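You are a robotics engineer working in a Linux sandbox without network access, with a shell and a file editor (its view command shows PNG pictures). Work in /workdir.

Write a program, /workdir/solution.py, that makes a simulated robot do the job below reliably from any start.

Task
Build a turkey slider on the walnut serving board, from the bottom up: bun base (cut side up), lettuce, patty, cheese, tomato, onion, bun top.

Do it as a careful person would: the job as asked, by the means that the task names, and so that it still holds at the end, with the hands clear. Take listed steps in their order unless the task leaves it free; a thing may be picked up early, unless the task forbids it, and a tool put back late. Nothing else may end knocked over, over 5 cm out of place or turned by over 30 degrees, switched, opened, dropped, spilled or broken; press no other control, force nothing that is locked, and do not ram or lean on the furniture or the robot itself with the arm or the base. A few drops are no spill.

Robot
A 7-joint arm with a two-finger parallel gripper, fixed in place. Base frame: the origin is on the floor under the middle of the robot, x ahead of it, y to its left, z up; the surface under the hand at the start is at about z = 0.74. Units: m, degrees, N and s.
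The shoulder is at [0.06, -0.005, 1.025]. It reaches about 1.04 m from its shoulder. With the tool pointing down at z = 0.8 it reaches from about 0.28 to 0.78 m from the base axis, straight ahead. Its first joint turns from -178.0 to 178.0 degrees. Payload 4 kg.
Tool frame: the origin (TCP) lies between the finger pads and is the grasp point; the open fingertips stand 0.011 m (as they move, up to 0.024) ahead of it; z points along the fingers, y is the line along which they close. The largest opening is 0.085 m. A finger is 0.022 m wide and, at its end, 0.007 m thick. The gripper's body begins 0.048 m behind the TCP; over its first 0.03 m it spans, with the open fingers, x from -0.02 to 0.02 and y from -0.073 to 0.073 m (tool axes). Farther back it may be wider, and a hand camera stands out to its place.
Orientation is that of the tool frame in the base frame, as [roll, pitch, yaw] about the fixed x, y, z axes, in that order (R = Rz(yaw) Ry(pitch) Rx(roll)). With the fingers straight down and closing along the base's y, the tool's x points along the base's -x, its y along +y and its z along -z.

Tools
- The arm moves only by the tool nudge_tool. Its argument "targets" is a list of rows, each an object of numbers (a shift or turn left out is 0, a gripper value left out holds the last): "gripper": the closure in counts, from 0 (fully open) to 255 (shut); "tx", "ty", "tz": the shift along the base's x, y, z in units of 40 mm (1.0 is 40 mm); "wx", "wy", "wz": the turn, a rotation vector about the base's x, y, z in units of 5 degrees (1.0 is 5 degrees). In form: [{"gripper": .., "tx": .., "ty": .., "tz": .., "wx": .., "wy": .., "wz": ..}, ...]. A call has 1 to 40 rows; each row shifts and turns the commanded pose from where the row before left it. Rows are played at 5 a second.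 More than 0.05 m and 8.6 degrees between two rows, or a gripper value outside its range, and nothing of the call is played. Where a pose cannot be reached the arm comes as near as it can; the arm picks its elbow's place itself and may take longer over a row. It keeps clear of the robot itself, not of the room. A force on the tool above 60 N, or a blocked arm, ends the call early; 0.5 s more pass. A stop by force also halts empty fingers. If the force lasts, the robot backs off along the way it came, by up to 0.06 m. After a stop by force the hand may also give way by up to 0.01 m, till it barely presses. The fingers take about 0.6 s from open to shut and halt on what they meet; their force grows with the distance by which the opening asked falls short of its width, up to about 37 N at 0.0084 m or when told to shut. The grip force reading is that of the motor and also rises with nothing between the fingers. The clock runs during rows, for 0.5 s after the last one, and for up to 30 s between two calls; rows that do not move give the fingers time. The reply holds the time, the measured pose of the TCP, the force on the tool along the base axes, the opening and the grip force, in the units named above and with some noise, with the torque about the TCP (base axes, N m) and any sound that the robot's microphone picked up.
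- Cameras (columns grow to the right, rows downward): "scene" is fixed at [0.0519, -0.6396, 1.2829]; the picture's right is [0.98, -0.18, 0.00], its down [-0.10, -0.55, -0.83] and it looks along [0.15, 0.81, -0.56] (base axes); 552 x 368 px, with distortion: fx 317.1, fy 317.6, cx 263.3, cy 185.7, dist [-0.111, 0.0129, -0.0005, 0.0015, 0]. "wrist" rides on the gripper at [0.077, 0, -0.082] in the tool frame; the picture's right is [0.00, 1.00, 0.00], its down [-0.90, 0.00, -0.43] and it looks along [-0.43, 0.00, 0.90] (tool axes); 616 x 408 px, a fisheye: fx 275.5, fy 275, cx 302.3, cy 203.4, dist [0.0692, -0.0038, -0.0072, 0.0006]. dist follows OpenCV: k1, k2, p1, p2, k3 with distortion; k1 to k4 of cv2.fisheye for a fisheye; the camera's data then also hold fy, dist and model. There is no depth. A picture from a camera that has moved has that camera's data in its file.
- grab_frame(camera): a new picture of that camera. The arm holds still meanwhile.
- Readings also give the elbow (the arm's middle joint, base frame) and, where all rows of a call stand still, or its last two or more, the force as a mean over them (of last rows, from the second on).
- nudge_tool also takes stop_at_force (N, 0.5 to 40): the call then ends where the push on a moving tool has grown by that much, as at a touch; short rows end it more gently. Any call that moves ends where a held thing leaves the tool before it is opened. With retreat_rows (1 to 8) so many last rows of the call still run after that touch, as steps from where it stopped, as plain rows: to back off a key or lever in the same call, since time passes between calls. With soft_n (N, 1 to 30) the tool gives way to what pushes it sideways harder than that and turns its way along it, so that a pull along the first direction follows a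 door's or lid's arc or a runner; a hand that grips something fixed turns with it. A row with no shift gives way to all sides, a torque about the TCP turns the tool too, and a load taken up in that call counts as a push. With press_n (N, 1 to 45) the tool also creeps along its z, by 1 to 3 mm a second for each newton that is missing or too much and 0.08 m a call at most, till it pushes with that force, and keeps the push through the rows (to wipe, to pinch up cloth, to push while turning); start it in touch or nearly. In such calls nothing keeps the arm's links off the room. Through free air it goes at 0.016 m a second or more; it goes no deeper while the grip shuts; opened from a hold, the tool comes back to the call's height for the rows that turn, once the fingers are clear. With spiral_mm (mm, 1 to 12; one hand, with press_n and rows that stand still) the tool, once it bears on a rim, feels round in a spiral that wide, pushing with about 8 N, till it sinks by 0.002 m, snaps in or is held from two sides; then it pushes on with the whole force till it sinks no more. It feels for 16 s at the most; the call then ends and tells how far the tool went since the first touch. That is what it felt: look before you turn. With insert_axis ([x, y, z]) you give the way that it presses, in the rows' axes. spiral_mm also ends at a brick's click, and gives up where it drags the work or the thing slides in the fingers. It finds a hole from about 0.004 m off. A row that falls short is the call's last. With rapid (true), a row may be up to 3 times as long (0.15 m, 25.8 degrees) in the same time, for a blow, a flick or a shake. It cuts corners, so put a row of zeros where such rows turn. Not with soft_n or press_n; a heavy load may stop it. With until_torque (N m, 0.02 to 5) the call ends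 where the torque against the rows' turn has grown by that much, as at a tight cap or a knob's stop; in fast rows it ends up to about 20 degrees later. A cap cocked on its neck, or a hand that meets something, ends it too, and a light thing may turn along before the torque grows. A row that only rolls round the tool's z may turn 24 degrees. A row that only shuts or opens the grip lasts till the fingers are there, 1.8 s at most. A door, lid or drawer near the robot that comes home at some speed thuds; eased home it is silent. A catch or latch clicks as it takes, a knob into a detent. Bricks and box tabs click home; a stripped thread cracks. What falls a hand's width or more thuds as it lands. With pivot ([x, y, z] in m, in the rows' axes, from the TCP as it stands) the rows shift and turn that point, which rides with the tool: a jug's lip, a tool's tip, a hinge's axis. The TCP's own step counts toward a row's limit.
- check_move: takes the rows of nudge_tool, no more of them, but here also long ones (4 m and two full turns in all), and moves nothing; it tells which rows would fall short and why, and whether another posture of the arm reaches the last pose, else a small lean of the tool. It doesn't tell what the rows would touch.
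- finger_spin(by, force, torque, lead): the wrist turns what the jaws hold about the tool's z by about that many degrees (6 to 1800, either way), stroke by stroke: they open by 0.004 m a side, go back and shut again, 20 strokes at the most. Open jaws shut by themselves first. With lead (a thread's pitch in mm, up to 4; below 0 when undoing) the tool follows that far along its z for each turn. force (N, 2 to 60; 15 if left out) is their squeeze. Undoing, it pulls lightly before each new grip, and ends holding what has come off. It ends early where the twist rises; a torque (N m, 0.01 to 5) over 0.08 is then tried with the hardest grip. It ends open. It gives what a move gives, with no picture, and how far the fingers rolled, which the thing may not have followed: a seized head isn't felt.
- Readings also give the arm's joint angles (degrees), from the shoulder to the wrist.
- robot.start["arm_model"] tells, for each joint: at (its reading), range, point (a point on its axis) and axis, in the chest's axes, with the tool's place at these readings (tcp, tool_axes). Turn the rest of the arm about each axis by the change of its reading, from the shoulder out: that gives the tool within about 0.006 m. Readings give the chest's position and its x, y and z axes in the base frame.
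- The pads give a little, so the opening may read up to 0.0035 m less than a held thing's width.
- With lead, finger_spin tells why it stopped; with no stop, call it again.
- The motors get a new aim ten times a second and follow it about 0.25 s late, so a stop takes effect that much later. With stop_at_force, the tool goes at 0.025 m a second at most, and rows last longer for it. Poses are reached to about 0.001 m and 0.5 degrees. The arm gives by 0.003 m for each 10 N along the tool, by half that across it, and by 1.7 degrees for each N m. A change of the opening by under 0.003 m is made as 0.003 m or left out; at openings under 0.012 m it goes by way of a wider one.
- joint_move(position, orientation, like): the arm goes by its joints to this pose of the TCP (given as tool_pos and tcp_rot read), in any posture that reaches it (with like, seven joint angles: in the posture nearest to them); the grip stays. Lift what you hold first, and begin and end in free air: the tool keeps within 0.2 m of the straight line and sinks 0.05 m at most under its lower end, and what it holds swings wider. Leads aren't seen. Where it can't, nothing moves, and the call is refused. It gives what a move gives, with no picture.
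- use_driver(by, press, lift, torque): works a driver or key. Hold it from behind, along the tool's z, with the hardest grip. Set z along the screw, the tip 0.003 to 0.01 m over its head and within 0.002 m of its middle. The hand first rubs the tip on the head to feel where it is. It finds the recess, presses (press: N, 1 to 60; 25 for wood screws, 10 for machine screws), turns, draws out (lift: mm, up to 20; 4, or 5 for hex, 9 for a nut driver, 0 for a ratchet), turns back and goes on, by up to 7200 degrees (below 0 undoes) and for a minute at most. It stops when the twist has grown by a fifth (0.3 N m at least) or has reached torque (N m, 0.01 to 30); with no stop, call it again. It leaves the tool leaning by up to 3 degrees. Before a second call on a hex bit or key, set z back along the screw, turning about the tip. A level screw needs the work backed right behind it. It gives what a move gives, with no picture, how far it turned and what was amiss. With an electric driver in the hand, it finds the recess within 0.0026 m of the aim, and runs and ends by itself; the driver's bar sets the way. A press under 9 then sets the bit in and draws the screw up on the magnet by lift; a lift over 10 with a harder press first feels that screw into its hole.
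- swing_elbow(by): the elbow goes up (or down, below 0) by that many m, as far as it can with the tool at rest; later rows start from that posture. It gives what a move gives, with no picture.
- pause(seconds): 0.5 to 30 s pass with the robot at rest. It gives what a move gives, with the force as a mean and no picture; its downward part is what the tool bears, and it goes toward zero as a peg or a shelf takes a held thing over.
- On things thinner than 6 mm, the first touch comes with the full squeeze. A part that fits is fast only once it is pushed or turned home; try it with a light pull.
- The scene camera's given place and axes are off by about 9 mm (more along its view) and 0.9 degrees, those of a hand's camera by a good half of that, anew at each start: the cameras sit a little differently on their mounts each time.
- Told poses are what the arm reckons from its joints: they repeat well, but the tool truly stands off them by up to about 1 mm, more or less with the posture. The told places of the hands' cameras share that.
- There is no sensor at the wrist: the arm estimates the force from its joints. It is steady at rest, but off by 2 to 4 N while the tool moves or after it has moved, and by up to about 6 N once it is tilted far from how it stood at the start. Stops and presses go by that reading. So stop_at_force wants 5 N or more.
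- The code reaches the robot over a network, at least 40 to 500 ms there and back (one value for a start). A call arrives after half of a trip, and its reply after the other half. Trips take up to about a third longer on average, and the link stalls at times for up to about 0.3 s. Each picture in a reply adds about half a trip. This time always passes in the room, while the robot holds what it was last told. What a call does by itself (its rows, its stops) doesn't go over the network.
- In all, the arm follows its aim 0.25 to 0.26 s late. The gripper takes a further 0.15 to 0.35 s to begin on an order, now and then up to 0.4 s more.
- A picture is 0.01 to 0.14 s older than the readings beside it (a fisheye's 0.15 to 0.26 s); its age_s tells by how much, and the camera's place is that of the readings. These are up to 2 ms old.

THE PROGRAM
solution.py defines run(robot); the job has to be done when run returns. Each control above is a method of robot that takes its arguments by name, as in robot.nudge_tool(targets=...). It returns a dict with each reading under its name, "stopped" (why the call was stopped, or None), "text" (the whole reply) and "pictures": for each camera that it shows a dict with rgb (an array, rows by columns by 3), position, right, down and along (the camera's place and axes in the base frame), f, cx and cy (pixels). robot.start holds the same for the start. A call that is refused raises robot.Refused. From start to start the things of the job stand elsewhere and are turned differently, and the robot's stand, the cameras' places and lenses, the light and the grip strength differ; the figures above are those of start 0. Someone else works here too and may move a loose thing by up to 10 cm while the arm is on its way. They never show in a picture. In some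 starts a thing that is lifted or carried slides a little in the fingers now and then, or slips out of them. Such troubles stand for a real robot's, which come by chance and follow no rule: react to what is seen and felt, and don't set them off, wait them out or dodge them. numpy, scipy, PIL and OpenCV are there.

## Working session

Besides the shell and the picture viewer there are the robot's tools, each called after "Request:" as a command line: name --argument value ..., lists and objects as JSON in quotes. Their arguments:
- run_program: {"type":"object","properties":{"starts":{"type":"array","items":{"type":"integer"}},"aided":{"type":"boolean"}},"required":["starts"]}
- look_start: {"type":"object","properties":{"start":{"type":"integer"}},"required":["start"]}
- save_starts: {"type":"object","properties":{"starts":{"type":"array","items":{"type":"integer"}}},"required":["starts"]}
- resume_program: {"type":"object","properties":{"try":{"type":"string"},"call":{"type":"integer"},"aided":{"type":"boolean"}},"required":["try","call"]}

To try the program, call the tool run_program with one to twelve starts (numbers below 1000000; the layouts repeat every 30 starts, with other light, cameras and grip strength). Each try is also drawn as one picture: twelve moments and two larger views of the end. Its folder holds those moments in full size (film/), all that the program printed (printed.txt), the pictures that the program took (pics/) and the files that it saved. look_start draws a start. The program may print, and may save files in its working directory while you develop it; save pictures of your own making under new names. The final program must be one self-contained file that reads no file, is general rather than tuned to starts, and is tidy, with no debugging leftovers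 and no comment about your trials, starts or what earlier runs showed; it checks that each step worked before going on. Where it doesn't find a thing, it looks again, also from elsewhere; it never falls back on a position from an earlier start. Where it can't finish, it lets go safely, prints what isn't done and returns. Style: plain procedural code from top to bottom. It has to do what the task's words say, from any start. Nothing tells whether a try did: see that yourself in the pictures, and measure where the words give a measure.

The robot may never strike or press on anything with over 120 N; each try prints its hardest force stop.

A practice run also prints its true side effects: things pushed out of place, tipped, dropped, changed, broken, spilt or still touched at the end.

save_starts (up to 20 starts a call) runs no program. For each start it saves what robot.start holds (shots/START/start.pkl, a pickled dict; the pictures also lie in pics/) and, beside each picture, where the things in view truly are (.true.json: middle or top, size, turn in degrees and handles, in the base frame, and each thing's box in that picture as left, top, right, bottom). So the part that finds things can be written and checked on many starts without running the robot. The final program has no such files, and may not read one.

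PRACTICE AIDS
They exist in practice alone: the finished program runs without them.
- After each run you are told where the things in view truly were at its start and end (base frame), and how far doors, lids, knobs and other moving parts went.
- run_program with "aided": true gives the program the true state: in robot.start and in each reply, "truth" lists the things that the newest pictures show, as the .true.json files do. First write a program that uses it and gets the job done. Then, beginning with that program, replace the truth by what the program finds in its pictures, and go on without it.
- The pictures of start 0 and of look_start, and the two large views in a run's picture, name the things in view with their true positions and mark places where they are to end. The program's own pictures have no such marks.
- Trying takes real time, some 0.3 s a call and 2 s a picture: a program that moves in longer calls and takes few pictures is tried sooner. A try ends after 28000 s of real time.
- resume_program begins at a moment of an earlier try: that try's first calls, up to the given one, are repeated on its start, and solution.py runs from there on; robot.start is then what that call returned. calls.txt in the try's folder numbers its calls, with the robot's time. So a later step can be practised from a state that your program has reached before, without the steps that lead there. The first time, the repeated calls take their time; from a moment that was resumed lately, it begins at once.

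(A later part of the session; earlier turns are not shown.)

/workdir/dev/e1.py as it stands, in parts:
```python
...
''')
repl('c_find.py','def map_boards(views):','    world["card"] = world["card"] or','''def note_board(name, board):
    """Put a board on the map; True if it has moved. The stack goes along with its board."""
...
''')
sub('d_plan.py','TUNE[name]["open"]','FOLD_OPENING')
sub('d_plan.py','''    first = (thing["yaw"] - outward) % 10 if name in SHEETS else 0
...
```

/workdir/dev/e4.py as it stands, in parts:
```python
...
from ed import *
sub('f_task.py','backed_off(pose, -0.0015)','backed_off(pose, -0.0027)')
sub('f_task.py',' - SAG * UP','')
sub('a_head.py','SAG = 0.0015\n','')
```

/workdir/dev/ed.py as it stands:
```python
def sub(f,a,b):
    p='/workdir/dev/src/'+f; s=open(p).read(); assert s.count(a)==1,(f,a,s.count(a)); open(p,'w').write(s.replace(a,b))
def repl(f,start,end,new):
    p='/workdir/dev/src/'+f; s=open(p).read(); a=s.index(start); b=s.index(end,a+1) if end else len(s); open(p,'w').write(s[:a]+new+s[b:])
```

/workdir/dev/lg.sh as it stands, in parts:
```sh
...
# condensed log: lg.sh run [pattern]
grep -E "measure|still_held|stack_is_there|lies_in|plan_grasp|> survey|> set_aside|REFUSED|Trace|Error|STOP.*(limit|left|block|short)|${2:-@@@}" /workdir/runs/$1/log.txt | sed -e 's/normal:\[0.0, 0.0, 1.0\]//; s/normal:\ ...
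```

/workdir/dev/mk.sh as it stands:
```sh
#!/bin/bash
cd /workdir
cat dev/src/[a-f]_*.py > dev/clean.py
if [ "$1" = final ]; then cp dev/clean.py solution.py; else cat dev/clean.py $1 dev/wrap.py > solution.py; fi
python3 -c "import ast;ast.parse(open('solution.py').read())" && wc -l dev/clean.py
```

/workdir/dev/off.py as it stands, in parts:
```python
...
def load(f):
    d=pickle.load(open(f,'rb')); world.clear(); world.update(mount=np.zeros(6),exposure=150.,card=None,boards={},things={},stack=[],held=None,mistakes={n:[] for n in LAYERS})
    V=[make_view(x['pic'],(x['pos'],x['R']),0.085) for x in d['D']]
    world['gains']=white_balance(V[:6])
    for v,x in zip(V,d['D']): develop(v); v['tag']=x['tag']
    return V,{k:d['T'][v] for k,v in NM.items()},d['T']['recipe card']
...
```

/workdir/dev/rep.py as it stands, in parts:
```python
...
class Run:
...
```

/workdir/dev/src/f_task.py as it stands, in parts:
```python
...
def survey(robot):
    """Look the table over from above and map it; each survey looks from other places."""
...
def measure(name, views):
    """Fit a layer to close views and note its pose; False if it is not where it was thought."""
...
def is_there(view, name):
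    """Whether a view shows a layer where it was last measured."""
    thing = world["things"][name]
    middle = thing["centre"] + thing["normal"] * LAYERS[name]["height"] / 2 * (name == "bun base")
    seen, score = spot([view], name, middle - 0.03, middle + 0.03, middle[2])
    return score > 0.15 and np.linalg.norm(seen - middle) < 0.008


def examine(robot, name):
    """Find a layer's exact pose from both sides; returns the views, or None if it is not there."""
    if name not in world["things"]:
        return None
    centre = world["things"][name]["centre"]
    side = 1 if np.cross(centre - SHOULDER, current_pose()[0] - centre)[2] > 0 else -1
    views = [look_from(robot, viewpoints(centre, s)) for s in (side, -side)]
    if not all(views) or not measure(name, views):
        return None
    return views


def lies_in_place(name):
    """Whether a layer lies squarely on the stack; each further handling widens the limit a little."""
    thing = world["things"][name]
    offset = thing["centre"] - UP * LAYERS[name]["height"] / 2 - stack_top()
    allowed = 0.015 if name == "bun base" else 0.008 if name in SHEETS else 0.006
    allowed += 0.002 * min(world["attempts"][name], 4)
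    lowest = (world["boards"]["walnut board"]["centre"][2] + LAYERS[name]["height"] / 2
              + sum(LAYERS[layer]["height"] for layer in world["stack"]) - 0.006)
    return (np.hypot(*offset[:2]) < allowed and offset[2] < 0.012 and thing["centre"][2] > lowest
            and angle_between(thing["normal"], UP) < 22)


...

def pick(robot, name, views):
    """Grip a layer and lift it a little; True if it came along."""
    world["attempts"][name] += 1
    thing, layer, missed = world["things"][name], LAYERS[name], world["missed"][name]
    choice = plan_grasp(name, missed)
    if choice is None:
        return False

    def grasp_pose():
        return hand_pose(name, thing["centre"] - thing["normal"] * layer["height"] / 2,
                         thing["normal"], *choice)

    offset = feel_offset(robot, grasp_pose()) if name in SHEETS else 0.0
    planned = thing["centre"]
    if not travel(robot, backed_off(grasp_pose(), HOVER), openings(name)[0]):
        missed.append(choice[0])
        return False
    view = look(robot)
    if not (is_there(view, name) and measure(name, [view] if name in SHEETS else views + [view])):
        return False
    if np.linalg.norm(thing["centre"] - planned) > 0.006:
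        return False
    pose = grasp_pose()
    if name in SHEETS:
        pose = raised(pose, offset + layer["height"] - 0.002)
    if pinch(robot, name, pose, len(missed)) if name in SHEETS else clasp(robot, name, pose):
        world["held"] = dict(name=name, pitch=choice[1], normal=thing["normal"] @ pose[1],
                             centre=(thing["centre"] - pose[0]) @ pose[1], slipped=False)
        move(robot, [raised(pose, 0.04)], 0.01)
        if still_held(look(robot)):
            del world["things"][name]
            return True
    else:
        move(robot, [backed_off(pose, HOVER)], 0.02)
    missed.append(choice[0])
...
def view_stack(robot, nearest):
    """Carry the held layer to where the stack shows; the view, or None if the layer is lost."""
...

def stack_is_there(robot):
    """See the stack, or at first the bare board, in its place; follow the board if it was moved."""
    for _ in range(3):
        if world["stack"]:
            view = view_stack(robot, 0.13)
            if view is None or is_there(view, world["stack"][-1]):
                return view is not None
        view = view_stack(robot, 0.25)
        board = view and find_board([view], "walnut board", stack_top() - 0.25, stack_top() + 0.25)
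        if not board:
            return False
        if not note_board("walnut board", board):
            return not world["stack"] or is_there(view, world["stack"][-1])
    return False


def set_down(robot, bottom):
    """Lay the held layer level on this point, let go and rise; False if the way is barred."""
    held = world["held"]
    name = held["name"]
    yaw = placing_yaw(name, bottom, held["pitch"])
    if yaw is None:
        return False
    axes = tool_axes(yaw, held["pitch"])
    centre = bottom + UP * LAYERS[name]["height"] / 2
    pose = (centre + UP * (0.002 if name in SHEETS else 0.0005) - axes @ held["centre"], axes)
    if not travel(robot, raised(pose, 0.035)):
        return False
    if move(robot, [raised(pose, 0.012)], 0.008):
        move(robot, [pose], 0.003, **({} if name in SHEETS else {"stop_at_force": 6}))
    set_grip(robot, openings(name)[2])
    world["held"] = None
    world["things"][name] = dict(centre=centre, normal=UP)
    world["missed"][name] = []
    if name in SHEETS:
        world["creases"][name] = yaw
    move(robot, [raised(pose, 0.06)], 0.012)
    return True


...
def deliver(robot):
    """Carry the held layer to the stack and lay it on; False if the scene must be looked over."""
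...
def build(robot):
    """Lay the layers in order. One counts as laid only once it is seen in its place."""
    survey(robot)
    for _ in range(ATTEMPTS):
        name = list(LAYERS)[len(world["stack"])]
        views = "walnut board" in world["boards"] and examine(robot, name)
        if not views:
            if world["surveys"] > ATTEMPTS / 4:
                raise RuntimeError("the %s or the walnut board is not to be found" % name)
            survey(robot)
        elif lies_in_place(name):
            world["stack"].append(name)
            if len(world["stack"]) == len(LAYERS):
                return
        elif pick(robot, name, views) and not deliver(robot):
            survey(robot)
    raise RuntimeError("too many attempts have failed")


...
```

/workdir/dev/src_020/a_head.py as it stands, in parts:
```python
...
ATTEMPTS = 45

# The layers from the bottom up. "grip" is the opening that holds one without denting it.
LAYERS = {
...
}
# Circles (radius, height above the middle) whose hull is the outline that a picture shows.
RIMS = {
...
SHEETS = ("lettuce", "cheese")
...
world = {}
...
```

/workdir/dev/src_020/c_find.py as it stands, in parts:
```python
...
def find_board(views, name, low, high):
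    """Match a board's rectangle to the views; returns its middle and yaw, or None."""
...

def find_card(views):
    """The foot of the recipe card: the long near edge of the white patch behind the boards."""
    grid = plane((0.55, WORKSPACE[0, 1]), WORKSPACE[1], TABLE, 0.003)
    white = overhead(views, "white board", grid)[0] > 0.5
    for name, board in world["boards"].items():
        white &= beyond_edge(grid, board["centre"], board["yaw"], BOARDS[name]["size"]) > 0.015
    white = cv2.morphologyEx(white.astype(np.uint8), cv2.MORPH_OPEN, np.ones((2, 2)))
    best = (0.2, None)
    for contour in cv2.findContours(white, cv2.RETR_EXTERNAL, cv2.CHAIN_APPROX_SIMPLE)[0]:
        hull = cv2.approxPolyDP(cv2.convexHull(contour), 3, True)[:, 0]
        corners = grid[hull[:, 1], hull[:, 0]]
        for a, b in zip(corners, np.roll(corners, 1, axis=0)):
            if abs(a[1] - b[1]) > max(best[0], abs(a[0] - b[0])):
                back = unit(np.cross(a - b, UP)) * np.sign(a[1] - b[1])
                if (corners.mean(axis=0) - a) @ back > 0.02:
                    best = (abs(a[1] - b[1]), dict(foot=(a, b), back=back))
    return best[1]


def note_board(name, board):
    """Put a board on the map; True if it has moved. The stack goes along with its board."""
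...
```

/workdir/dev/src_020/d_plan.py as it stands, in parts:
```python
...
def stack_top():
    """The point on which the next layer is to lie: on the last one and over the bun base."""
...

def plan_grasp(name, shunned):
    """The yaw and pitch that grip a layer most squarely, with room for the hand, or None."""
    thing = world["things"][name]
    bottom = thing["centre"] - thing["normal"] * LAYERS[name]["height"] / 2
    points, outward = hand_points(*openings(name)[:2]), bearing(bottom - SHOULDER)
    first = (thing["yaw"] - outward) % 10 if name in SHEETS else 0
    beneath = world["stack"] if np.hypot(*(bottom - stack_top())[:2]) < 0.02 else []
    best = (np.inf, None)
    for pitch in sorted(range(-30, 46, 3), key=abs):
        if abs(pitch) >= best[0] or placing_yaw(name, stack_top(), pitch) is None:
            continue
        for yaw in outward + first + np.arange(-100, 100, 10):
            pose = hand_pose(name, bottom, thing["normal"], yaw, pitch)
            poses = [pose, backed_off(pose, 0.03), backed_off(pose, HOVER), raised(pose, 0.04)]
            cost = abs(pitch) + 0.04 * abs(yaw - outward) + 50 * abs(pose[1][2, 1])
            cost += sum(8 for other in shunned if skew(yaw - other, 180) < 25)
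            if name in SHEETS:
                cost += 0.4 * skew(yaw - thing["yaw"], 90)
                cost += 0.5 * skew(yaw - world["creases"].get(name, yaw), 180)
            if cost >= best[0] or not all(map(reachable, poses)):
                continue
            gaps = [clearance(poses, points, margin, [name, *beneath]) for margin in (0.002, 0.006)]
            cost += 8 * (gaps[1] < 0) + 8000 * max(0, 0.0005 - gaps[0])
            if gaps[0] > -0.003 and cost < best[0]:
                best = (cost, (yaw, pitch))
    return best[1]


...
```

```bash
cd /workdir && cat dev/rep.py && python3 - <<'EOF'
import sys; sys.path.insert(0,'dev')
from ed import *
repl('a_head.py','# The layers from the bottom up.','# Circles (radius','''# The layers from the bottom up. "grip" is the opening that holds one without denting it,
# "slack" how far off the stack's middle it may come to lie.
LAYERS = {
    "bun base": dict(radius=0.0296, height=0.017, grip=0.0522, slack=0.015),
    "lettuce": dict(radius=0.031, height=0.0015, grip=0.0018, slack=0.003),
    "patty": dict(radius=0.028, height=0.015, grip=0.052, slack=0.006),
    "cheese": dict(radius=0.031, height=0.002, grip=0.0033, slack=0.008),
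    "tomato": dict(radius=0.0257, height=0.009, grip=0.0479, slack=0.006),
    "onion": dict(radius=0.0237, height=0.008, grip=0.0438, slack=0.006),
    "bun top": dict(radius=0.0298, height=0.028, grip=0.0526, slack=0.006),
}
''')
sub('f_task.py','''    allowed = 0.015 if name == "bun base" else 0.008 if name in SHEETS else 0.006
    allowed += 0.002 * min(world["attempts"][name], 4)
''','''    allowed = LAYERS[name]["slack"] + 0.002 * min(world["attempts"][name], 4)
''')
sub('c_find.py','''def find_card(views):''','''def find_serving_board(views):
    """Look for the walnut board around its place on the map."""
    centre = world["boards"]["walnut board"]["centre"]
    return find_board(views, "walnut board", centre - 0.25, centre + 0.25)


def find_card(views):''')
sub('f_task.py','''    if not all(views) or not measure(name, views):
        return None
    return views
''','''    if not all(views):
        return None
    if not world["stack"] and np.linalg.norm(centre - stack_top()) < 0.03:
        note_board("walnut board", find_serving_board(views) or world["boards"]["walnut board"])
    return views if measure(name, views) else None
''')
repl('f_task.py','def stack_is_there(robot):','def set_down(','''def shows_stack(view):
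    """Whether a view shows the stack, or at first the bare board, in its place."""
    if world["stack"]:
        return is_there(view, world["stack"][-1])
    board = find_serving_board([view])
    return board is not None and np.linalg.norm(board["centre"] - stack_top()) < 0.008


def stack_is_there(robot):
    """Look at the stack before laying anything on it; follow the board if it was moved."""
    for _ in range(3):
        view = view_stack(robot, 0.13)
        if view is None or shows_stack(view):
            return view is not None
        view = view_stack(robot, 0.25)
        board = view and find_serving_board([view])
        if not board:
            return False
        if not note_board("walnut board", board):
            return shows_stack(view)
    return False


''')
sub('f_task.py','''def pick(robot, name, views):
    """Grip a layer and lift it a little; True if it came along."""
    world["attempts"][name] += 1
    thing, layer, missed = world["things"][name], LAYERS[name], world["missed"][name]
    choice = plan_grasp(name, missed)
    if choice is None:
        return False
''','''def pick(robot, name, grasp, views):
    """Grip a layer with this yaw and pitch and lift it a little; True if it came along."""
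    world["attempts"][name] += 1
    thing, layer, missed = world["things"][name], LAYERS[name], world["missed"][name]
    yaw, pitch = grasp
''')
sub('f_task.py','''                         thing["normal"], *choice)''','''                         thing["normal"], yaw, pitch)''')
sub('f_task.py','''        missed.append(choice[0])
        return False''','''        missed.append(yaw)
        return False''')
sub('f_task.py','''    missed.append(choice[0])
    return False''','''    missed.append(yaw)
    return False''')
sub('f_task.py','pitch=choice[1],','pitch=pitch,')
sub('d_plan.py','''def plan_grasp(name, shunned):''','''def plan_grasp(name):''')
sub('d_plan.py','for other in shunned if','for other in world["missed"][name] if')
repl('f_task.py','        if not views:\n            if world["surveys"]','    raise RuntimeError("too many','''        if views and lies_in_place(name):
            world["stack"].append(name)
            if len(world["stack"]) == len(LAYERS):
                return
            continue
        grasp = views and plan_grasp(name)
        if not grasp and world["surveys"] > ATTEMPTS / 4:
            raise RuntimeError("no grip on the %s, or no board for it, is to be found" % name)
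        if not grasp or (pick(robot, name, grasp, views) and not deliver(robot)):
            survey(robot)
''')
EOF
grep -n "choice\|shunned" dev/src/*.py; dev/mk.sh final; cp dev/final_020.py solution.py; sed -n '/^def build/,$p' dev/clean.py
```

```text
# offline access to a recorded run
import pickle,re,glob,os,numpy as np,cv2
exec(open('/workdir/dev/clean.py').read())
np.set_printoptions(precision=4,suppress=True,linewidth=200)
class Run:
    def __init__(s,name):
        s.d='/workdir/runs/'+name; s.log=open(s.d+'/log.txt').read(); s.calls=pickle.load(open(s.d+'/calls.pkl','rb'))['calls']
        fs=sorted(glob.glob(s.d+'/pics/*_wrist.png'),key=lambda f:int(os.path.basename(f).split('_')[0]))[1:]
        s.ns=[int(x) for x in re.findall(r'#(\d+) PIC',s.log)]; s.F=dict(zip(s.ns,fs[-len(s.ns):]))
        world.clear(); world.update(mount=np.zeros(6),gains=None,exposure=150.,card=None,boards={},things={},stack=[],held=None)
        world['gains']=white_balance([s.view(n) for n in s.ns[:6]])
        world['mount']=np.array(eval(re.search(r'mount (\[.*\])',s.log).group(1)))
    def view(s,n):
        r=s.calls[n-1][2]; world['reading']=next(c[2] for c in s.calls[:n-1][::-1] if c[2] and c[0]!='grab_frame')
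        p=dict(r['pictures']['wrist'],rgb=cv2.imread(s.F[n])[...,::-1])
        v=make_view(p,current_pose(),world['reading']['grip_width'])
        if world['gains'] is not None: develop(v)
        return v
def show(ims,cols=4):
    ims=[(np.clip(i if i.ndim==3 else np.dstack([i]*3),0,1)*255).astype(np.uint8)[...,::-1] for i in ims]
    while len(ims)%cols: ims.append(ims[0]*0)
    cv2.imwrite('/workdir/dev/s.png',np.vstack([np.hstack(ims[i:i+cols]) for i in range(0,len(ims),cols)]))
1165 dev/clean.py
def build(robot):
    """Lay the layers in order. One counts as laid only once it is seen in its place."""
    survey(robot)
    for _ in range(ATTEMPTS):
        name = list(LAYERS)[len(world["stack"])]
        views = "walnut board" in world["boards"] and examine(robot, name)
        if views and lies_in_place(name):
            world["stack"].append(name)
            if len(world["stack"]) == len(LAYERS):
                return
            continue
        grasp = views and plan_grasp(name)
        if not grasp and world["surveys"] > ATTEMPTS / 4:
            raise RuntimeError("no grip on the %s, or no board for it, is to be found" % name)
        if not grasp or (pick(robot, name, grasp, views) and not deliver(robot)):
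            survey(robot)
    raise RuntimeError("too many attempts have failed")


def run(robot):
    world.clear()
    world.update(reading=robot.start, mount=np.zeros(6), gains=None, exposure=150.0, surveys=0,
                 boards={}, card=None, things={}, stack=[], held=None, creases={},
                 attempts=dict.fromkeys(LAYERS, 0), missed={name: [] for name in LAYERS})
    try:
        build(robot)
        print("The slider is built.")
    except (RuntimeError, robot.Refused) as trouble:
        print("Not done (%s). Missing from the slider: %s."
              % (trouble, ", ".join(list(LAYERS)[len(world["stack"]):])))
        if world["held"]:
            set_aside(robot)
    rise(robot)
```

```bash
cd /workdir && cat > dev/t31.py <<'EOF'
exec(open('/workdir/dev/rep.py').read())
import sys,time
for d in sorted(glob.glob('/workdir/runs/019_start*')+glob.glob('/workdir/runs/023_start*')):
    R=Run(d.split('/')[-1]); T=pickle.load(open(d+'/calls.pkl','rb'))['T']; true=np.array(T['walnut serving board']['centre'])
    L=R.log.split('\n'); pics=[]; cur=[]; tag=None; out=[]
    i=[k for k,l in enumerate(L) if '< examine bun base' in l][-1]
    ex=[int(m.group(1)) for l in L[:i] for m in [re.search(r'#(\d+) PIC',l)] if m][-2:]
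    i=[k for k,l in enumerate(L) if 'is_there lettuce' in l][-1]
    st=[int(m.group(1)) for l in L[:i] for m in [re.search(r'#(\d+) PIC',l)] if m][-1:]
    world['boards']['walnut board']=dict(centre=np.array([*true[:2],0.756]),yaw=0)
    for ns in (ex,st):
        t=time.time(); b=find_serving_board([R.view(n) for n in ns]); out.append('None' if b is None else '%s %.1fs'%(np.round((b['centre']-true)[:2]*1e3,1),time.time()-t))
    print(d.split('start')[1],*out,sep='\t')
EOF
timeout 500 python3 dev/t31.py
```

```text
34	[2.  0.3] 0.2s	None
35	[1.4 1.4] 0.2s	[-79.4 -18. ] 0.2s
36	[1.3 0.1] 0.2s	None
37	[2.8 1.6] 0.2s	None
46	[1.5 0.3] 0.2s	[0.8 0.1] 0.2s
53	[0.2 0.9] 0.2s	[-2.4  0.8] 0.2s
54	[3.  1.8] 0.2s	None
55	[1.1 0.1] 0.2s	[0.3 0.1] 0.2s
56	[0.9 2. ] 0.2s	[1.9 1.7] 0.2s
57	[0.9 0.4] 0.2s	None
58	[3.5 0.7] 0.2s	[0.4 0.9] 0.2s
59	[1.1 0.2] 0.2s	[-1.2 -0.8] 0.2s
1001	[ 1.2 -1. ] 0.3s	[-74.9  -4.8] 0.2s
220	[2.7 1.1] 0.2s	[-0.4  0.2] 0.2s
225	[1.7 1.3] 0.2s	[-68.5 -49.2] 0.3s
237	[ 2.4 -0.8] 0.2s	None
```

```bash
cd /workdir && cat > dev/x3.py <<'EOF'


_lip = lies_in_place
def lies_in_place(name):
    if name == "lettuce" and world["attempts"][name] == 1:
        _say("would pass", _lip(name))
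        return False
    ok = _lip(name)
    if ok and name == "patty":
        raise RuntimeError("experiment over")
    return ok
EOF
dev/mk.sh dev/x3.py
```

```text
1165 dev/clean.py
```

Request:
run_program --starts '[57,34,35,46,220,225,212,37]' --aided true

```text
start 57: the program ran to its end; ended at 253 s after 117 calls; force stops 0; side effects: none; picture: runs/026_start57/film.png
truly, at the start (base frame, m): bun base middle [0.59, 0.195, 0.758]; lettuce leaf middle [0.527, 0.321, 0.75], its own corners [[0.497, 0.345, 0.751], [0.506, 0.29, 0.751], [0.555, 0.297, 0.751], [0.549, 0.353, 0.751]], 100% lying open; fried turkey patty middle [0.705, 0.051, 0.747]; cheese slice middle [0.498, -0.36, 0.75], its own corners [[0.461, -0.354, 0.75], [0.493, -0.397, 0.75], [0.536, -0.365, 0.75], [0.504, -0.321, 0.75]], 100% lying open; tomato slice middle [0.667, 0.27, 0.753]; red onion slice middle [0.653, -0.059, 0.744]; bun top middle [0.655, -0.295, 0.757]; walnut serving board middle [0.466, -0.028, 0.748], turned -158.0 degrees; prep board middle [0.518, -0.292, 0.744], turned -61.0 degrees
truly, at the end (base frame, m): bun base middle [0.466, -0.028, 0.765]; lettuce leaf middle [0.469, -0.024, 0.774], its own corners [[0.449, 0.009, 0.775], [0.439, -0.046, 0.776], [0.488, -0.056, 0.775], [0.5, -0.002, 0.775]], 100% lying open; fried turkey patty middle [0.467, -0.025, 0.782]; cheese slice middle [0.498, -0.36, 0.75], its own corners [[0.461, -0.354, 0.75], [0.493, -0.397, 0.75], [0.536, -0.365, 0.75], [0.504, -0.321, 0.75]], 100% lying open; tomato slice middle [0.668, 0.27, 0.754]; red onion slice middle [0.653, -0.059, 0.744]; bun top middle [0.655, -0.295, 0.757]; walnut serving board middle [0.466, -0.028, 0.748], turned -158.0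 degrees; prep board middle [0.585, 0.287, 0.744], turned -72.0 degrees; prep board middle [0.518, -0.292, 0.744], turned -61.0 degrees
Not done (experiment over). Missing from the slider: patty, cheese, tomato, onion, bun top.

start 34: the program ran to its end; ended at 269 s after 137 calls; force stops 0; side effects: none; picture: runs/026_start34/film.png
truly, at the start (base frame, m): bun base middle [0.374, 0.338, 0.749]; lettuce leaf middle [0.589, 0.563, 0.75], its own corners [[0.565, 0.593, 0.751], [0.562, 0.538, 0.751], [0.612, 0.534, 0.751], [0.617, 0.59, 0.751]], 100% lying open; fried turkey patty middle [0.725, 0.06, 0.747]; cheese slice middle [0.453, -0.04, 0.75], its own corners [[0.425, -0.013, 0.75], [0.427, -0.067, 0.75], [0.481, -0.066, 0.75], [0.48, -0.012, 0.75]], 100% lying open; tomato slice middle [0.604, 0.459, 0.753]; red onion slice middle [0.699, 0.178, 0.744]; bun top middle [0.585, -0.129, 0.759]; walnut serving board middle [0.515, 0.231, 0.748], turned 179.0 degrees
truly, at the end (base frame, m): bun base middle [0.513, 0.234, 0.765]; lettuce leaf middle [0.518, 0.226, 0.776], its own corners [[0.544, 0.252, 0.778], [0.491, 0.24, 0.777], [0.489, 0.208, 0.779], [0.545, 0.203, 0.779]], 91% lying open; fried turkey patty middle [0.516, 0.23, 0.787]; cheese slice middle [0.453, -0.04, 0.75], its own corners [[0.425, -0.013, 0.75], [0.427, -0.067, 0.75], [0.481, -0.066, 0.75], [0.48, -0.012, 0.75]], 100% lying open; tomato slice middle [0.604, 0.459, 0.754]; red onion slice middle [0.699, 0.178, 0.744]; bun top middle [0.585, -0.129, 0.759]; walnut serving board middle [0.515, 0.231, 0.748], turned 179.0 degrees; prep board middle [0.508, 0.004, 0.744], turned -97.0 degrees; recipe card middle [0.907, 0.312, 0.873], turned -91.0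 degrees
Not done (experiment over). Missing from the slider: patty, cheese, tomato, onion, bun top.

start 35: the program ran to its end; ended at 246 s after 117 calls; force stops 0; side effects: none; picture: runs/026_start35/film.png
truly, at the start (base frame, m): bun base middle [0.44, 0.209, 0.757]; lettuce leaf middle [0.503, 0.284, 0.75], its own corners [[0.484, 0.317, 0.751], [0.473, 0.263, 0.751], [0.522, 0.251, 0.751], [0.535, 0.305, 0.751]], 100% lying open; fried turkey patty middle [0.517, -0.303, 0.756]; cheese slice middle [0.418, -0.301, 0.75], its own corners [[0.389, -0.277, 0.75], [0.394, -0.33, 0.75], [0.448, -0.326, 0.75], [0.443, -0.271, 0.75]], 100% lying open; tomato slice middle [0.7, 0.067, 0.745]; red onion slice middle [0.588, -0.139, 0.749]; bun top middle [0.689, -0.122, 0.752]; walnut serving board middle [0.52, 0.006, 0.748], turned 19.0 degrees; prep board middle [0.47, -0.254, 0.744], turned -93.0 degrees
truly, at the end (base frame, m): bun base middle [0.521, 0.006, 0.765]; lettuce leaf middle [0.522, 0.007, 0.774], its own corners [[0.496, 0.036, 0.775], [0.496, -0.02, 0.775], [0.546, -0.021, 0.777], [0.548, 0.034, 0.777]], 100% lying open; fried turkey patty middle [0.52, 0.008, 0.782]; cheese slice middle [0.418, -0.301, 0.75], its own corners [[0.389, -0.277, 0.75], [0.393, -0.33, 0.75], [0.447, -0.326, 0.75], [0.443, -0.272, 0.75]], 100% lying open; tomato slice middle [0.7, 0.067, 0.745]; red onion slice middle [0.588, -0.139, 0.749]; bun top middle [0.689, -0.122, 0.752]; walnut serving board middle [0.52, 0.006, 0.748], turned 19.0 degrees; prep board middle [0.547, 0.23, 0.744], turned -92.0 degrees; prep board middle [0.47, -0.254, 0.744], turned -93.0 degrees
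Not done (experiment over). Missing from the slider: patty, cheese, tomato, onion, bun top.

start 46: the program ran to its end; ended at 310 s after 133 calls; force stops 0; side effects: none; picture: runs/026_start46/film.png
truly, at the start (base frame, m): bun base middle [0.466, 0.428, 0.749]; lettuce leaf middle [0.615, 0.559, 0.75], its own corners [[0.599, 0.594, 0.751], [0.583, 0.54, 0.751], [0.63, 0.525, 0.751], [0.648, 0.577, 0.751]], 100% lying open; fried turkey patty middle [0.462, 0.303, 0.747]; cheese slice middle [0.521, -0.055, 0.75], its own corners [[0.493, -0.029, 0.75], [0.495, -0.083, 0.75], [0.549, -0.082, 0.75], [0.548, -0.027, 0.75]], 100% lying open; tomato slice middle [0.643, 0.411, 0.753]; red onion slice middle [0.488, 0.022, 0.753]; bun top middle [0.779, 0.029, 0.752]; walnut serving board middle [0.613, 0.236, 0.748], turned 101.0 degrees; prep board middle [0.576, -0.011, 0.744], turned -97.0 degrees
truly, at the end (base frame, m): bun base middle [0.61, 0.234, 0.765]; lettuce leaf middle [0.612, 0.234, 0.775], its own corners [[0.626, 0.264, 0.775], [0.581, 0.233, 0.776], [0.598, 0.206, 0.779], [0.646, 0.233, 0.773]], 84% lying open; fried turkey patty middle [0.616, 0.237, 0.783]; cheese slice middle [0.521, -0.055, 0.75], its own corners [[0.493, -0.029, 0.75], [0.495, -0.083, 0.75], [0.549, -0.082, 0.75], [0.548, -0.027, 0.75]], 100% lying open; tomato slice middle [0.643, 0.411, 0.754]; red onion slice middle [0.488, 0.022, 0.753]; bun top middle [0.779, 0.029, 0.752]; walnut serving board middle [0.613, 0.236, 0.748], turned 101.0 degrees; prep board middle [0.576, -0.011, 0.744], turned -97.0 degrees; recipe card middle [0.885, 0.302, 0.873], turned -89.0 degrees; prep board middle [0.652, 0.503, 0.744], turned -98.0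 degrees
Not done (experiment over). Missing from the slider: patty, cheese, tomato, onion, bun top.

start 220: the program ran to its end; ended at 274 s after 142 calls; force stops 0; side effects: none; picture: runs/026_start220/film.png
truly, at the start (base frame, m): bun base middle [0.387, 0.222, 0.749]; lettuce leaf middle [0.547, 0.376, 0.75], its own corners [[0.532, 0.411, 0.751], [0.514, 0.358, 0.751], [0.562, 0.342, 0.751], [0.581, 0.394, 0.751]], 100% lying open; fried turkey patty middle [0.363, -0.174, 0.747]; cheese slice middle [0.501, -0.248, 0.75], its own corners [[0.472, -0.223, 0.75], [0.476, -0.277, 0.75], [0.53, -0.273, 0.75], [0.526, -0.218, 0.75]], 100% lying open; tomato slice middle [0.658, 0.216, 0.753]; red onion slice middle [0.741, -0.31, 0.744]; bun top middle [0.689, 0.071, 0.752]; walnut serving board middle [0.505, 0.063, 0.748], turned -39.0 degrees; prep board middle [0.553, -0.201, 0.744], turned -93.0 degrees; prep board middle [0.584, 0.319, 0.744], turned -99.0 degrees
truly, at the end (base frame, m): bun base middle [0.505, 0.064, 0.765]; lettuce leaf middle [0.506, 0.069, 0.775], its own corners [[0.528, 0.099, 0.779], [0.475, 0.086, 0.777], [0.486, 0.039, 0.777], [0.538, 0.053, 0.783]], 100% lying open; fried turkey patty middle [0.503, 0.069, 0.782]; cheese slice middle [0.501, -0.248, 0.75], its own corners [[0.472, -0.223, 0.75], [0.476, -0.277, 0.75], [0.53, -0.273, 0.75], [0.526, -0.218, 0.75]], 100% lying open; tomato slice middle [0.658, 0.216, 0.753]; red onion slice middle [0.741, -0.31, 0.744]; bun top middle [0.689, 0.071, 0.752]; walnut serving board middle [0.505, 0.063, 0.748], turned -39.0 degrees; prep board middle [0.584, 0.319, 0.744], turned -99.0 degrees; prep board middle [0.553, -0.201, 0.744],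 turned -93.0 degrees
Not done (experiment over). Missing from the slider: patty, cheese, tomato, onion, bun top.

start 225: the program ran to its end; ended at 238 s after 115 calls; force stops 0; side effects: none; picture: runs/026_start225/film.png
truly, at the start (base frame, m): bun base middle [0.729, 0.08, 0.749]; lettuce leaf middle [0.614, 0.485, 0.75], its own corners [[0.6, 0.521, 0.751], [0.581, 0.468, 0.751], [0.628, 0.45, 0.751], [0.649, 0.502, 0.751]], 100% lying open; fried turkey patty middle [0.507, -0.063, 0.756]; cheese slice middle [0.522, -0.184, 0.75], its own corners [[0.487, -0.17, 0.75], [0.508, -0.219, 0.75], [0.558, -0.198, 0.75], [0.536, -0.148, 0.75]], 100% lying open; tomato slice middle [0.723, 0.179, 0.745]; red onion slice middle [0.669, 0.31, 0.753]; bun top middle [0.766, -0.093, 0.752]; walnut serving board middle [0.531, 0.166, 0.748], turned -130.0 degrees; prep board middle [0.557, -0.122, 0.744], turned -74.0 degrees
truly, at the end (base frame, m): bun base middle [0.53, 0.166, 0.765]; lettuce leaf middle [0.534, 0.162, 0.775], its own corners [[0.547, 0.197, 0.778], [0.499, 0.172, 0.779], [0.52, 0.128, 0.777], [0.569, 0.154, 0.78]], 100% lying open; fried turkey patty middle [0.533, 0.162, 0.782]; cheese slice middle [0.522, -0.184, 0.75], its own corners [[0.487, -0.171, 0.75], [0.509, -0.22, 0.75], [0.558, -0.198, 0.75], [0.536, -0.148, 0.75]], 100% lying open; tomato slice middle [0.723, 0.179, 0.745]; red onion slice middle [0.669, 0.31, 0.753]; bun top middle [0.766, -0.093, 0.752]; walnut serving board middle [0.531, 0.166, 0.748], turned -130.0 degrees; prep board middle [0.649, 0.427, 0.744], turned -101.0 degrees; prep board middle [0.557, -0.123, 0.744], turned -74.0 degrees
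Not done (experiment over). Missing from the slider: patty, cheese, tomato, onion, bun top.

start 212: the program ran to its end; ended at 253 s after 133 calls; force stops 0; side effects: none; picture: runs/026_start212/film.png
truly, at the start (base frame, m): bun base middle [0.499, 0.308, 0.758]; lettuce leaf middle [0.566, 0.396, 0.75], its own corners [[0.56, 0.434, 0.751], [0.53, 0.387, 0.751], [0.572, 0.36, 0.751], [0.603, 0.406, 0.751]], 100% lying open; fried turkey patty middle [0.52, 0.126, 0.747]; cheese slice middle [0.534, -0.26, 0.75], its own corners [[0.496, -0.252, 0.75], [0.526, -0.297, 0.75], [0.571, -0.268, 0.75], [0.542, -0.222, 0.75]], 100% lying open; tomato slice middle [0.689, 0.348, 0.753]; red onion slice middle [0.642, -0.2, 0.753]; bun top middle [0.463, -0.13, 0.761]; walnut serving board middle [0.661, 0.069, 0.748], turned 100.0 degrees; prep board middle [0.587, 0.333, 0.744], turned -113.0 degrees
truly, at the end (base frame, m): bun base middle [0.66, 0.071, 0.765]; lettuce leaf middle [0.663, 0.072, 0.775], its own corners [[0.688, 0.092, 0.776], [0.634, 0.085, 0.776], [0.638, 0.051, 0.775], [0.693, 0.056, 0.777]], 82% lying open; fried turkey patty middle [0.659, 0.071, 0.783]; cheese slice middle [0.534, -0.26, 0.75], its own corners [[0.496, -0.252, 0.75], [0.526, -0.297, 0.75], [0.571, -0.268, 0.75], [0.542, -0.222, 0.75]], 100% lying open; tomato slice middle [0.689, 0.348, 0.753]; red onion slice middle [0.642, -0.2, 0.753]; bun top middle [0.463, -0.13, 0.761]; walnut serving board middle [0.661, 0.069, 0.748], turned 100.0 degrees; prep board middle [0.587, 0.333, 0.744], turned -114.0 degrees; recipe card middle [0.862, -0.001, 0.873], turned -85.0 degrees; prep board middle [0.558, -0.194, 0.744], turned -65.0 degrees
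Not done (experiment over). Missing from the slider: patty, cheese, tomato, onion, bun top.

start 37: the program ran to its end; ended at 284 s after 115 calls; force stops 0; side effects: none; picture: runs/026_start37/film.png
truly, at the start (base frame, m): bun base middle [0.37, 0.325, 0.749]; lettuce leaf middle [0.591, 0.471, 0.75], its own corners [[0.575, 0.506, 0.751], [0.558, 0.453, 0.751], [0.606, 0.437, 0.751], [0.624, 0.49, 0.751]], 100% lying open; fried turkey patty middle [0.718, 0.167, 0.747]; cheese slice middle [0.535, -0.169, 0.75], its own corners [[0.507, -0.143, 0.75], [0.509, -0.196, 0.75], [0.563, -0.195, 0.75], [0.561, -0.14, 0.75]], 100% lying open; tomato slice middle [0.652, 0.298, 0.753]; red onion slice middle [0.655, -0.122, 0.753]; bun top middle [0.507, -0.023, 0.761]; walnut serving board middle [0.47, 0.132, 0.748], turned 56.0 degrees; prep board middle [0.589, -0.124, 0.744], turned -96.0 degrees
truly, at the end (base frame, m): bun base middle [0.47, 0.133, 0.765]; lettuce leaf middle [0.471, 0.135, 0.775], its own corners [[0.484, 0.17, 0.779], [0.436, 0.144, 0.778], [0.458, 0.101, 0.778], [0.507, 0.126, 0.779]], 100% lying open; fried turkey patty middle [0.469, 0.135, 0.782]; cheese slice middle [0.535, -0.169, 0.75], its own corners [[0.507, -0.143, 0.75], [0.509, -0.196, 0.75], [0.563, -0.195, 0.75], [0.561, -0.14, 0.75]], 100% lying open; tomato slice middle [0.652, 0.298, 0.753]; red onion slice middle [0.655, -0.122, 0.753]; bun top middle [0.507, -0.023, 0.761]; walnut serving board middle [0.47, 0.132, 0.748], turned 56.0 degrees; prep board middle [0.628, 0.415, 0.744], turned -99.0 degrees
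Not done (experiment over). Missing from the slider: patty, cheese, tomato, onion, bun top.
```

```bash
cd /workdir && python3 dev/sheetstat.py 026 >/dev/null; for s in 34 46 212 220 225 57; do echo "== $s"; grep -E "measure (lettuce|patty)|still_held.*lettuce|would pass|lies_in_place (lettuce|patty)|plan_grasp lettuce|find_board walnut|> survey" runs/026_start$s/log.txt | sed -e 's/normal:\[[^]]*\]//; s/centre://g; s/^ *//; s/, /,/g; s/slipped:False//' | cut -c1-150 | tail -n +4 | awk '!(/still_held/ && p) {print} {p=/still_held/}'; done | head -130
```

```text
== 34
= find_board walnut board -> {[0.5225,0.2322,0.756] yaw:183.1} 
= find_board walnut board -> {[0.5169,0.2314,0.756] yaw:-2.387} 
= measure lettuce -> True {[0.5891,0.5638,0.7498]  yaw:90} TRUE [0.589,0.563,0.75] top 0.751 1.0
= lies_in_place lettuce -> False 
= plan_grasp lettuce -> (90 15) 
= measure lettuce -> True {[0.5893,0.5636,0.7498]  yaw:90} TRUE [0.589,0.563,0.75] top 0.751 1.0
= still_held -> True {name:lettuce pitch:15  [-0.0007,-0.0,0.0268] } TRUE [0.589,0.565,0.788] top 0.804 0.6 TRUEOFF [0.0011,-0.0006,0.0012]
= measure lettuce -> True {[0.5176,0.2205,0.7737]  yaw:25.39} TRUE [0.517,0.221,0.78] top 0.796 0.74
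would pass False
= lies_in_place lettuce -> False 
= plan_grasp lettuce -> (25.39 0) 
= measure lettuce -> True {[0.5147,0.2188,0.7737]  yaw:9.273} TRUE [0.517,0.221,0.78] top 0.796 0.74
= still_held -> True {name:lettuce pitch:0  [0.0,0.0,0.0241] } TRUE [0.517,0.22,0.815] top 0.835 0.44 TRUEOFF [0.0031,-0.0002,-0.0012]
= measure lettuce -> True {[0.518,0.2248,0.7737]  yaw:18.08} TRUE [0.517,0.226,0.78] top 0.797 0.79
= lies_in_place lettuce -> False 
= plan_grasp lettuce -> (28.08 0) 
= measure lettuce -> True {[0.5141,0.2234,0.7737]  yaw:90} TRUE [0.517,0.226,0.78] top 0.797 0.79
= still_held -> True {name:lettuce pitch:0  [0.0,0.0,0.0241] } TRUE [0.518,0.226,0.815] top 0.833 0.47 TRUEOFF [0.0045,-0.0011,-0.0015]
= measure lettuce -> True {[0.518,0.2316,0.7737]  yaw:12.72} TRUE [0.517,0.232,0.78] top 0.797 0.71
= lies_in_place lettuce -> True 
= measure patty -> True {[0.7256,0.0593,0.7475] } TRUE [0.725,0.06,0.747] top 0.755 
= lies_in_place patty -> False 
= measure patty -> True {[0.7254,0.0597,0.7475] } TRUE [0.725,0.06,0.747] top 0.755 
= measure patty -> True {[0.5161,0.2311,0.7877] } TRUE [0.516,0.23,0.787] top 0.798 
== 46
= find_board walnut board -> {[0.6151,0.2365,0.756] yaw:100.7} 
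= find_board walnut board -> {[0.6144,0.2362,0.756] yaw:101.8} 
= measure lettuce -> True {[0.6156,0.559,0.7498]  yaw:71.57} TRUE [0.615,0.559,0.75] top 0.751 1.0
= lies_in_place lettuce -> False 
= plan_grasp lettuce -> (71.57 15) 
= measure lettuce -> True {[0.6152,0.559,0.7498]  yaw:71.57} TRUE [0.615,0.559,0.75] top 0.751 1.0
= still_held -> True {name:lettuce pitch:15  [-0.0007,-0.0,0.027] } TRUE [0.616,0.559,0.789] top 0.806 0.46 TRUEOFF [0.0004,0.0009,-0.0002]
= measure lettuce -> True {[0.6127,0.235,0.7737]  yaw:26.57} TRUE [0.613,0.235,0.777] top 0.788 0.86
would pass True
= lies_in_place lettuce -> False 
= plan_grasp lettuce -> (26.57 0) 
= measure lettuce -> True {[0.6122,0.2346,0.7737]  yaw:26.57} TRUE [0.613,0.235,0.777] top 0.788 0.86
= still_held -> True {name:lettuce pitch:0  [0.0,0.0,0.0244] } TRUE [0.613,0.235,0.814] top 0.83 0.49 TRUEOFF [0.0004,0.0002,-0.0002]
= measure lettuce -> True {[0.6134,0.2354,0.7737]  yaw:26.57} TRUE [0.613,0.235,0.778] top 0.789 0.81
= lies_in_place lettuce -> True 
= measure patty -> True {[0.4617,0.3027,0.7475] } TRUE [0.462,0.303,0.747] top 0.755 
= lies_in_place patty -> False 
= measure patty -> True {[0.4617,0.303,0.7475] } TRUE [0.462,0.303,0.747] top 0.755 
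= measure patty -> True {[0.6092,0.2432,0.7805] } TRUE [0.61,0.241,0.783] top 0.792 
= lies_in_place patty -> False 
= measure patty -> True {[0.6092,0.2433,0.7804] } TRUE [0.61,0.241,0.783] top 0.792 
= measure patty -> True {[0.6165,0.2377,0.782] } TRUE [0.616,0.237,0.783] top 0.791 
== 212
= find_board walnut board -> {[0.6654,0.0695,0.756] yaw:99.48} 
= find_board walnut board -> {[0.6621,0.0696,0.756] yaw:99.69} 
= measure lettuce -> True {[0.5656,0.3975,0.7498]  yaw:56.31} TRUE [0.566,0.397,0.75] top 0.751 1.0
= lies_in_place lettuce -> False 
= plan_grasp lettuce -> (56.31 0) 
= measure lettuce -> True {[0.5666,0.3971,0.7498]  yaw:58.39} TRUE [0.566,0.397,0.75] top 0.751 1.0
= still_held -> True {name:lettuce pitch:0  [0.0,0.0,0.0243] } TRUE [0.568,0.397,0.788] top 0.805 0.55 TRUEOFF [0.0003,0.0003,0.0017]
= measure lettuce -> True {[0.6606,0.0697,0.7737]  yaw:0} TRUE [0.661,0.069,0.778] top 0.789 0.85
would pass True
= lies_in_place lettuce -> False 
= plan_grasp lettuce -> (0 0) 
= measure lettuce -> True {[0.6596,0.0692,0.7737]  yaw:87.27} TRUE [0.661,0.069,0.778] top 0.789 0.85
= still_held -> True {name:lettuce pitch:0  [0.0,0.0,0.0244] } TRUE [0.661,0.069,0.814] top 0.828 0.51 TRUEOFF [0.0014,-0.0001,-0.0002]
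= measure lettuce -> True {[0.6619,0.071,0.7737]  yaw:90} TRUE [0.662,0.071,0.778] top 0.789 0.82
= lies_in_place lettuce -> True 
= measure patty -> True {[0.5206,0.1257,0.7475] } TRUE [0.52,0.126,0.747] top 0.755 
= lies_in_place patty -> False 
= measure patty -> True {[0.5207,0.1258,0.7475] } TRUE [0.52,0.126,0.747] top 0.755 
= measure patty -> True {[0.6585,0.0804,0.782] } TRUE [0.658,0.078,0.783] top 0.791 
= lies_in_place patty -> False 
= measure patty -> True {[0.6585,0.0792,0.7811] } TRUE [0.658,0.078,0.783] top 0.791 
= measure patty -> True {[0.6592,0.0721,0.782] } TRUE [0.659,0.071,0.783] top 0.792 
== 220
= find_board walnut board -> {[0.5072,0.0637,0.756] yaw:140.7} 
= find_board walnut board -> {[0.5078,0.064,0.756] yaw:140.9} 
= measure lettuce -> True {[0.5465,0.3763,0.7498]  yaw:71.57} TRUE [0.547,0.376,0.75] top 0.751 1.0
= lies_in_place lettuce -> False 
= plan_grasp lettuce -> (71.57 0) 
= measure lettuce -> True {[0.5468,0.3762,0.7498]  yaw:71.57} TRUE [0.547,0.376,0.75] top 0.751 1.0
= still_held -> True {name:lettuce pitch:0  [0.0,0.0,0.0243] } TRUE [0.547,0.375,0.788] top 0.805 0.45 TRUEOFF [-0.0012,0.0004,0.0016]
= measure lettuce -> True {[0.5021,0.0645,0.7737]  yaw:10.49} TRUE [0.504,0.064,0.777] top 0.788 0.85
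would pass True
= lies_in_place lettuce -> False 
= plan_grasp lettuce -> (10.49 0) 
= measure lettuce -> True {[0.501,0.0642,0.7737]  yaw:11.89} TRUE [0.503,0.064,0.777] top 0.788 0.83
= still_held -> True {name:lettuce pitch:0  [0.0,0.0,0.0241] } TRUE [0.503,0.064,0.812] top 0.828 0.47 TRUEOFF [0.0028,0.0008,0.0013]
= measure lettuce -> True {[0.5064,0.0652,0.7737]  yaw:90} TRUE [0.508,0.065,0.777] top 0.788 0.84
= lies_in_place lettuce -> True 
= measure patty -> True {[0.3621,-0.1733,0.7475] } TRUE [0.363,-0.174,0.747] top 0.755 
= lies_in_place patty -> False 
= measure patty -> True {[0.3622,-0.1732,0.7475] } TRUE [0.363,-0.174,0.747] top 0.755 
> survey
= find_board walnut board -> {[0.5043,0.0628,0.756] yaw:141.4} 
= measure patty -> True {[0.4166,-0.0321,0.7475] } TRUE [0.417,-0.032,0.748] top 0.755 
= lies_in_place patty -> False 
= measure patty -> True {[0.4164,-0.0324,0.7475] } TRUE [0.417,-0.032,0.748] top 0.755 
= measure patty -> True {[0.5025,0.0694,0.782] } TRUE [0.503,0.069,0.782] top 0.789 
== 225
= find_board walnut board -> {[0.5339,0.1692,0.756] yaw:46.93} 
= find_board walnut board -> {[0.5324,0.1672,0.756] yaw:50.87} 
= measure lettuce -> True {[0.6136,0.4854,0.7498]  yaw:71.56} TRUE [0.614,0.485,0.75] top 0.751 1.0
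= lies_in_place lettuce -> False 
= plan_grasp lettuce -> (71.56 6) 
= measure lettuce -> True {[0.6138,0.4854,0.7498]  yaw:71.57} TRUE [0.614,0.485,0.75] top 0.751 1.0
= still_held -> True {name:lettuce pitch:6  [-0.0001,-0.0,0.0253] } TRUE [0.614,0.485,0.787] top 0.803 0.44 TRUEOFF [-0.001,0.0,0.0024]
= measure lettuce -> True {[0.5288,0.1657,0.7737]  yaw:18.43} TRUE [0.53,0.166,0.777] top 0.788 0.86
would pass True
= lies_in_place lettuce -> False 
= plan_grasp lettuce -> (18.43 0) 
= measure lettuce -> True {[0.5283,0.1661,0.7737]  yaw:21.8} TRUE [0.53,0.166,0.777] top 0.788 0.86
= still_held -> True {name:lettuce pitch:0  [0.0,0.0,0.0241] } TRUE [0.53,0.166,0.814] top 0.829 0.47 TRUEOFF [0.0015,0.0007,-0.0002]
= measure lettuce -> True {[0.5305,0.1659,0.7737]  yaw:17.82} TRUE [0.531,0.166,0.778] top 0.788 0.81
= lies_in_place lettuce -> True 
= measure patty -> True {[0.5061,-0.0639,0.7565] } TRUE [0.507,-0.063,0.756] top 0.764 
= lies_in_place patty -> False 
= measure patty -> True {[0.5066,-0.0631,0.7565] } TRUE [0.507,-0.063,0.756] top 0.764 
= measure patty -> True {[0.5321,0.1616,0.782] } TRUE [0.533,0.162,0.782] top 0.789 
== 57
= find_board walnut board -> {[0.4729,-0.026,0.756] yaw:17.8} 
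= find_board walnut board -> {[0.4651,-0.0277,0.756] yaw:21.91} 
= find_board walnut board -> {[0.4651,-0.0277,0.756] yaw:21.91} 
= find_board walnut board -> {[0.4668,-0.0277,0.756] yaw:23.77} 
= measure lettuce -> True {[0.5257,0.3216,0.7498]  yaw:0} TRUE [0.527,0.321,0.75] top 0.751 1.0
= lies_in_place lettuce -> False 
= plan_grasp lettuce -> (0 0) 
= measure lettuce -> True {[0.526,0.3214,0.7498]  yaw:11.31} TRUE [0.527,0.321,0.75] top 0.751 1.0
= still_held -> True {name:lettuce pitch:0  [0.0,0.0,0.024] } TRUE [0.528,0.321,0.785] top 0.799 0.73 TRUEOFF [0.0018,0.0003,0.0047]
= measure lettuce -> True {[0.4658,-0.0274,0.7737]  yaw:90} TRUE [0.467,-0.028,0.776] top 0.786 0.97
would pass True
= lies_in_place lettuce -> False 
= plan_grasp lettuce -> (1.776e-15 0) 
```

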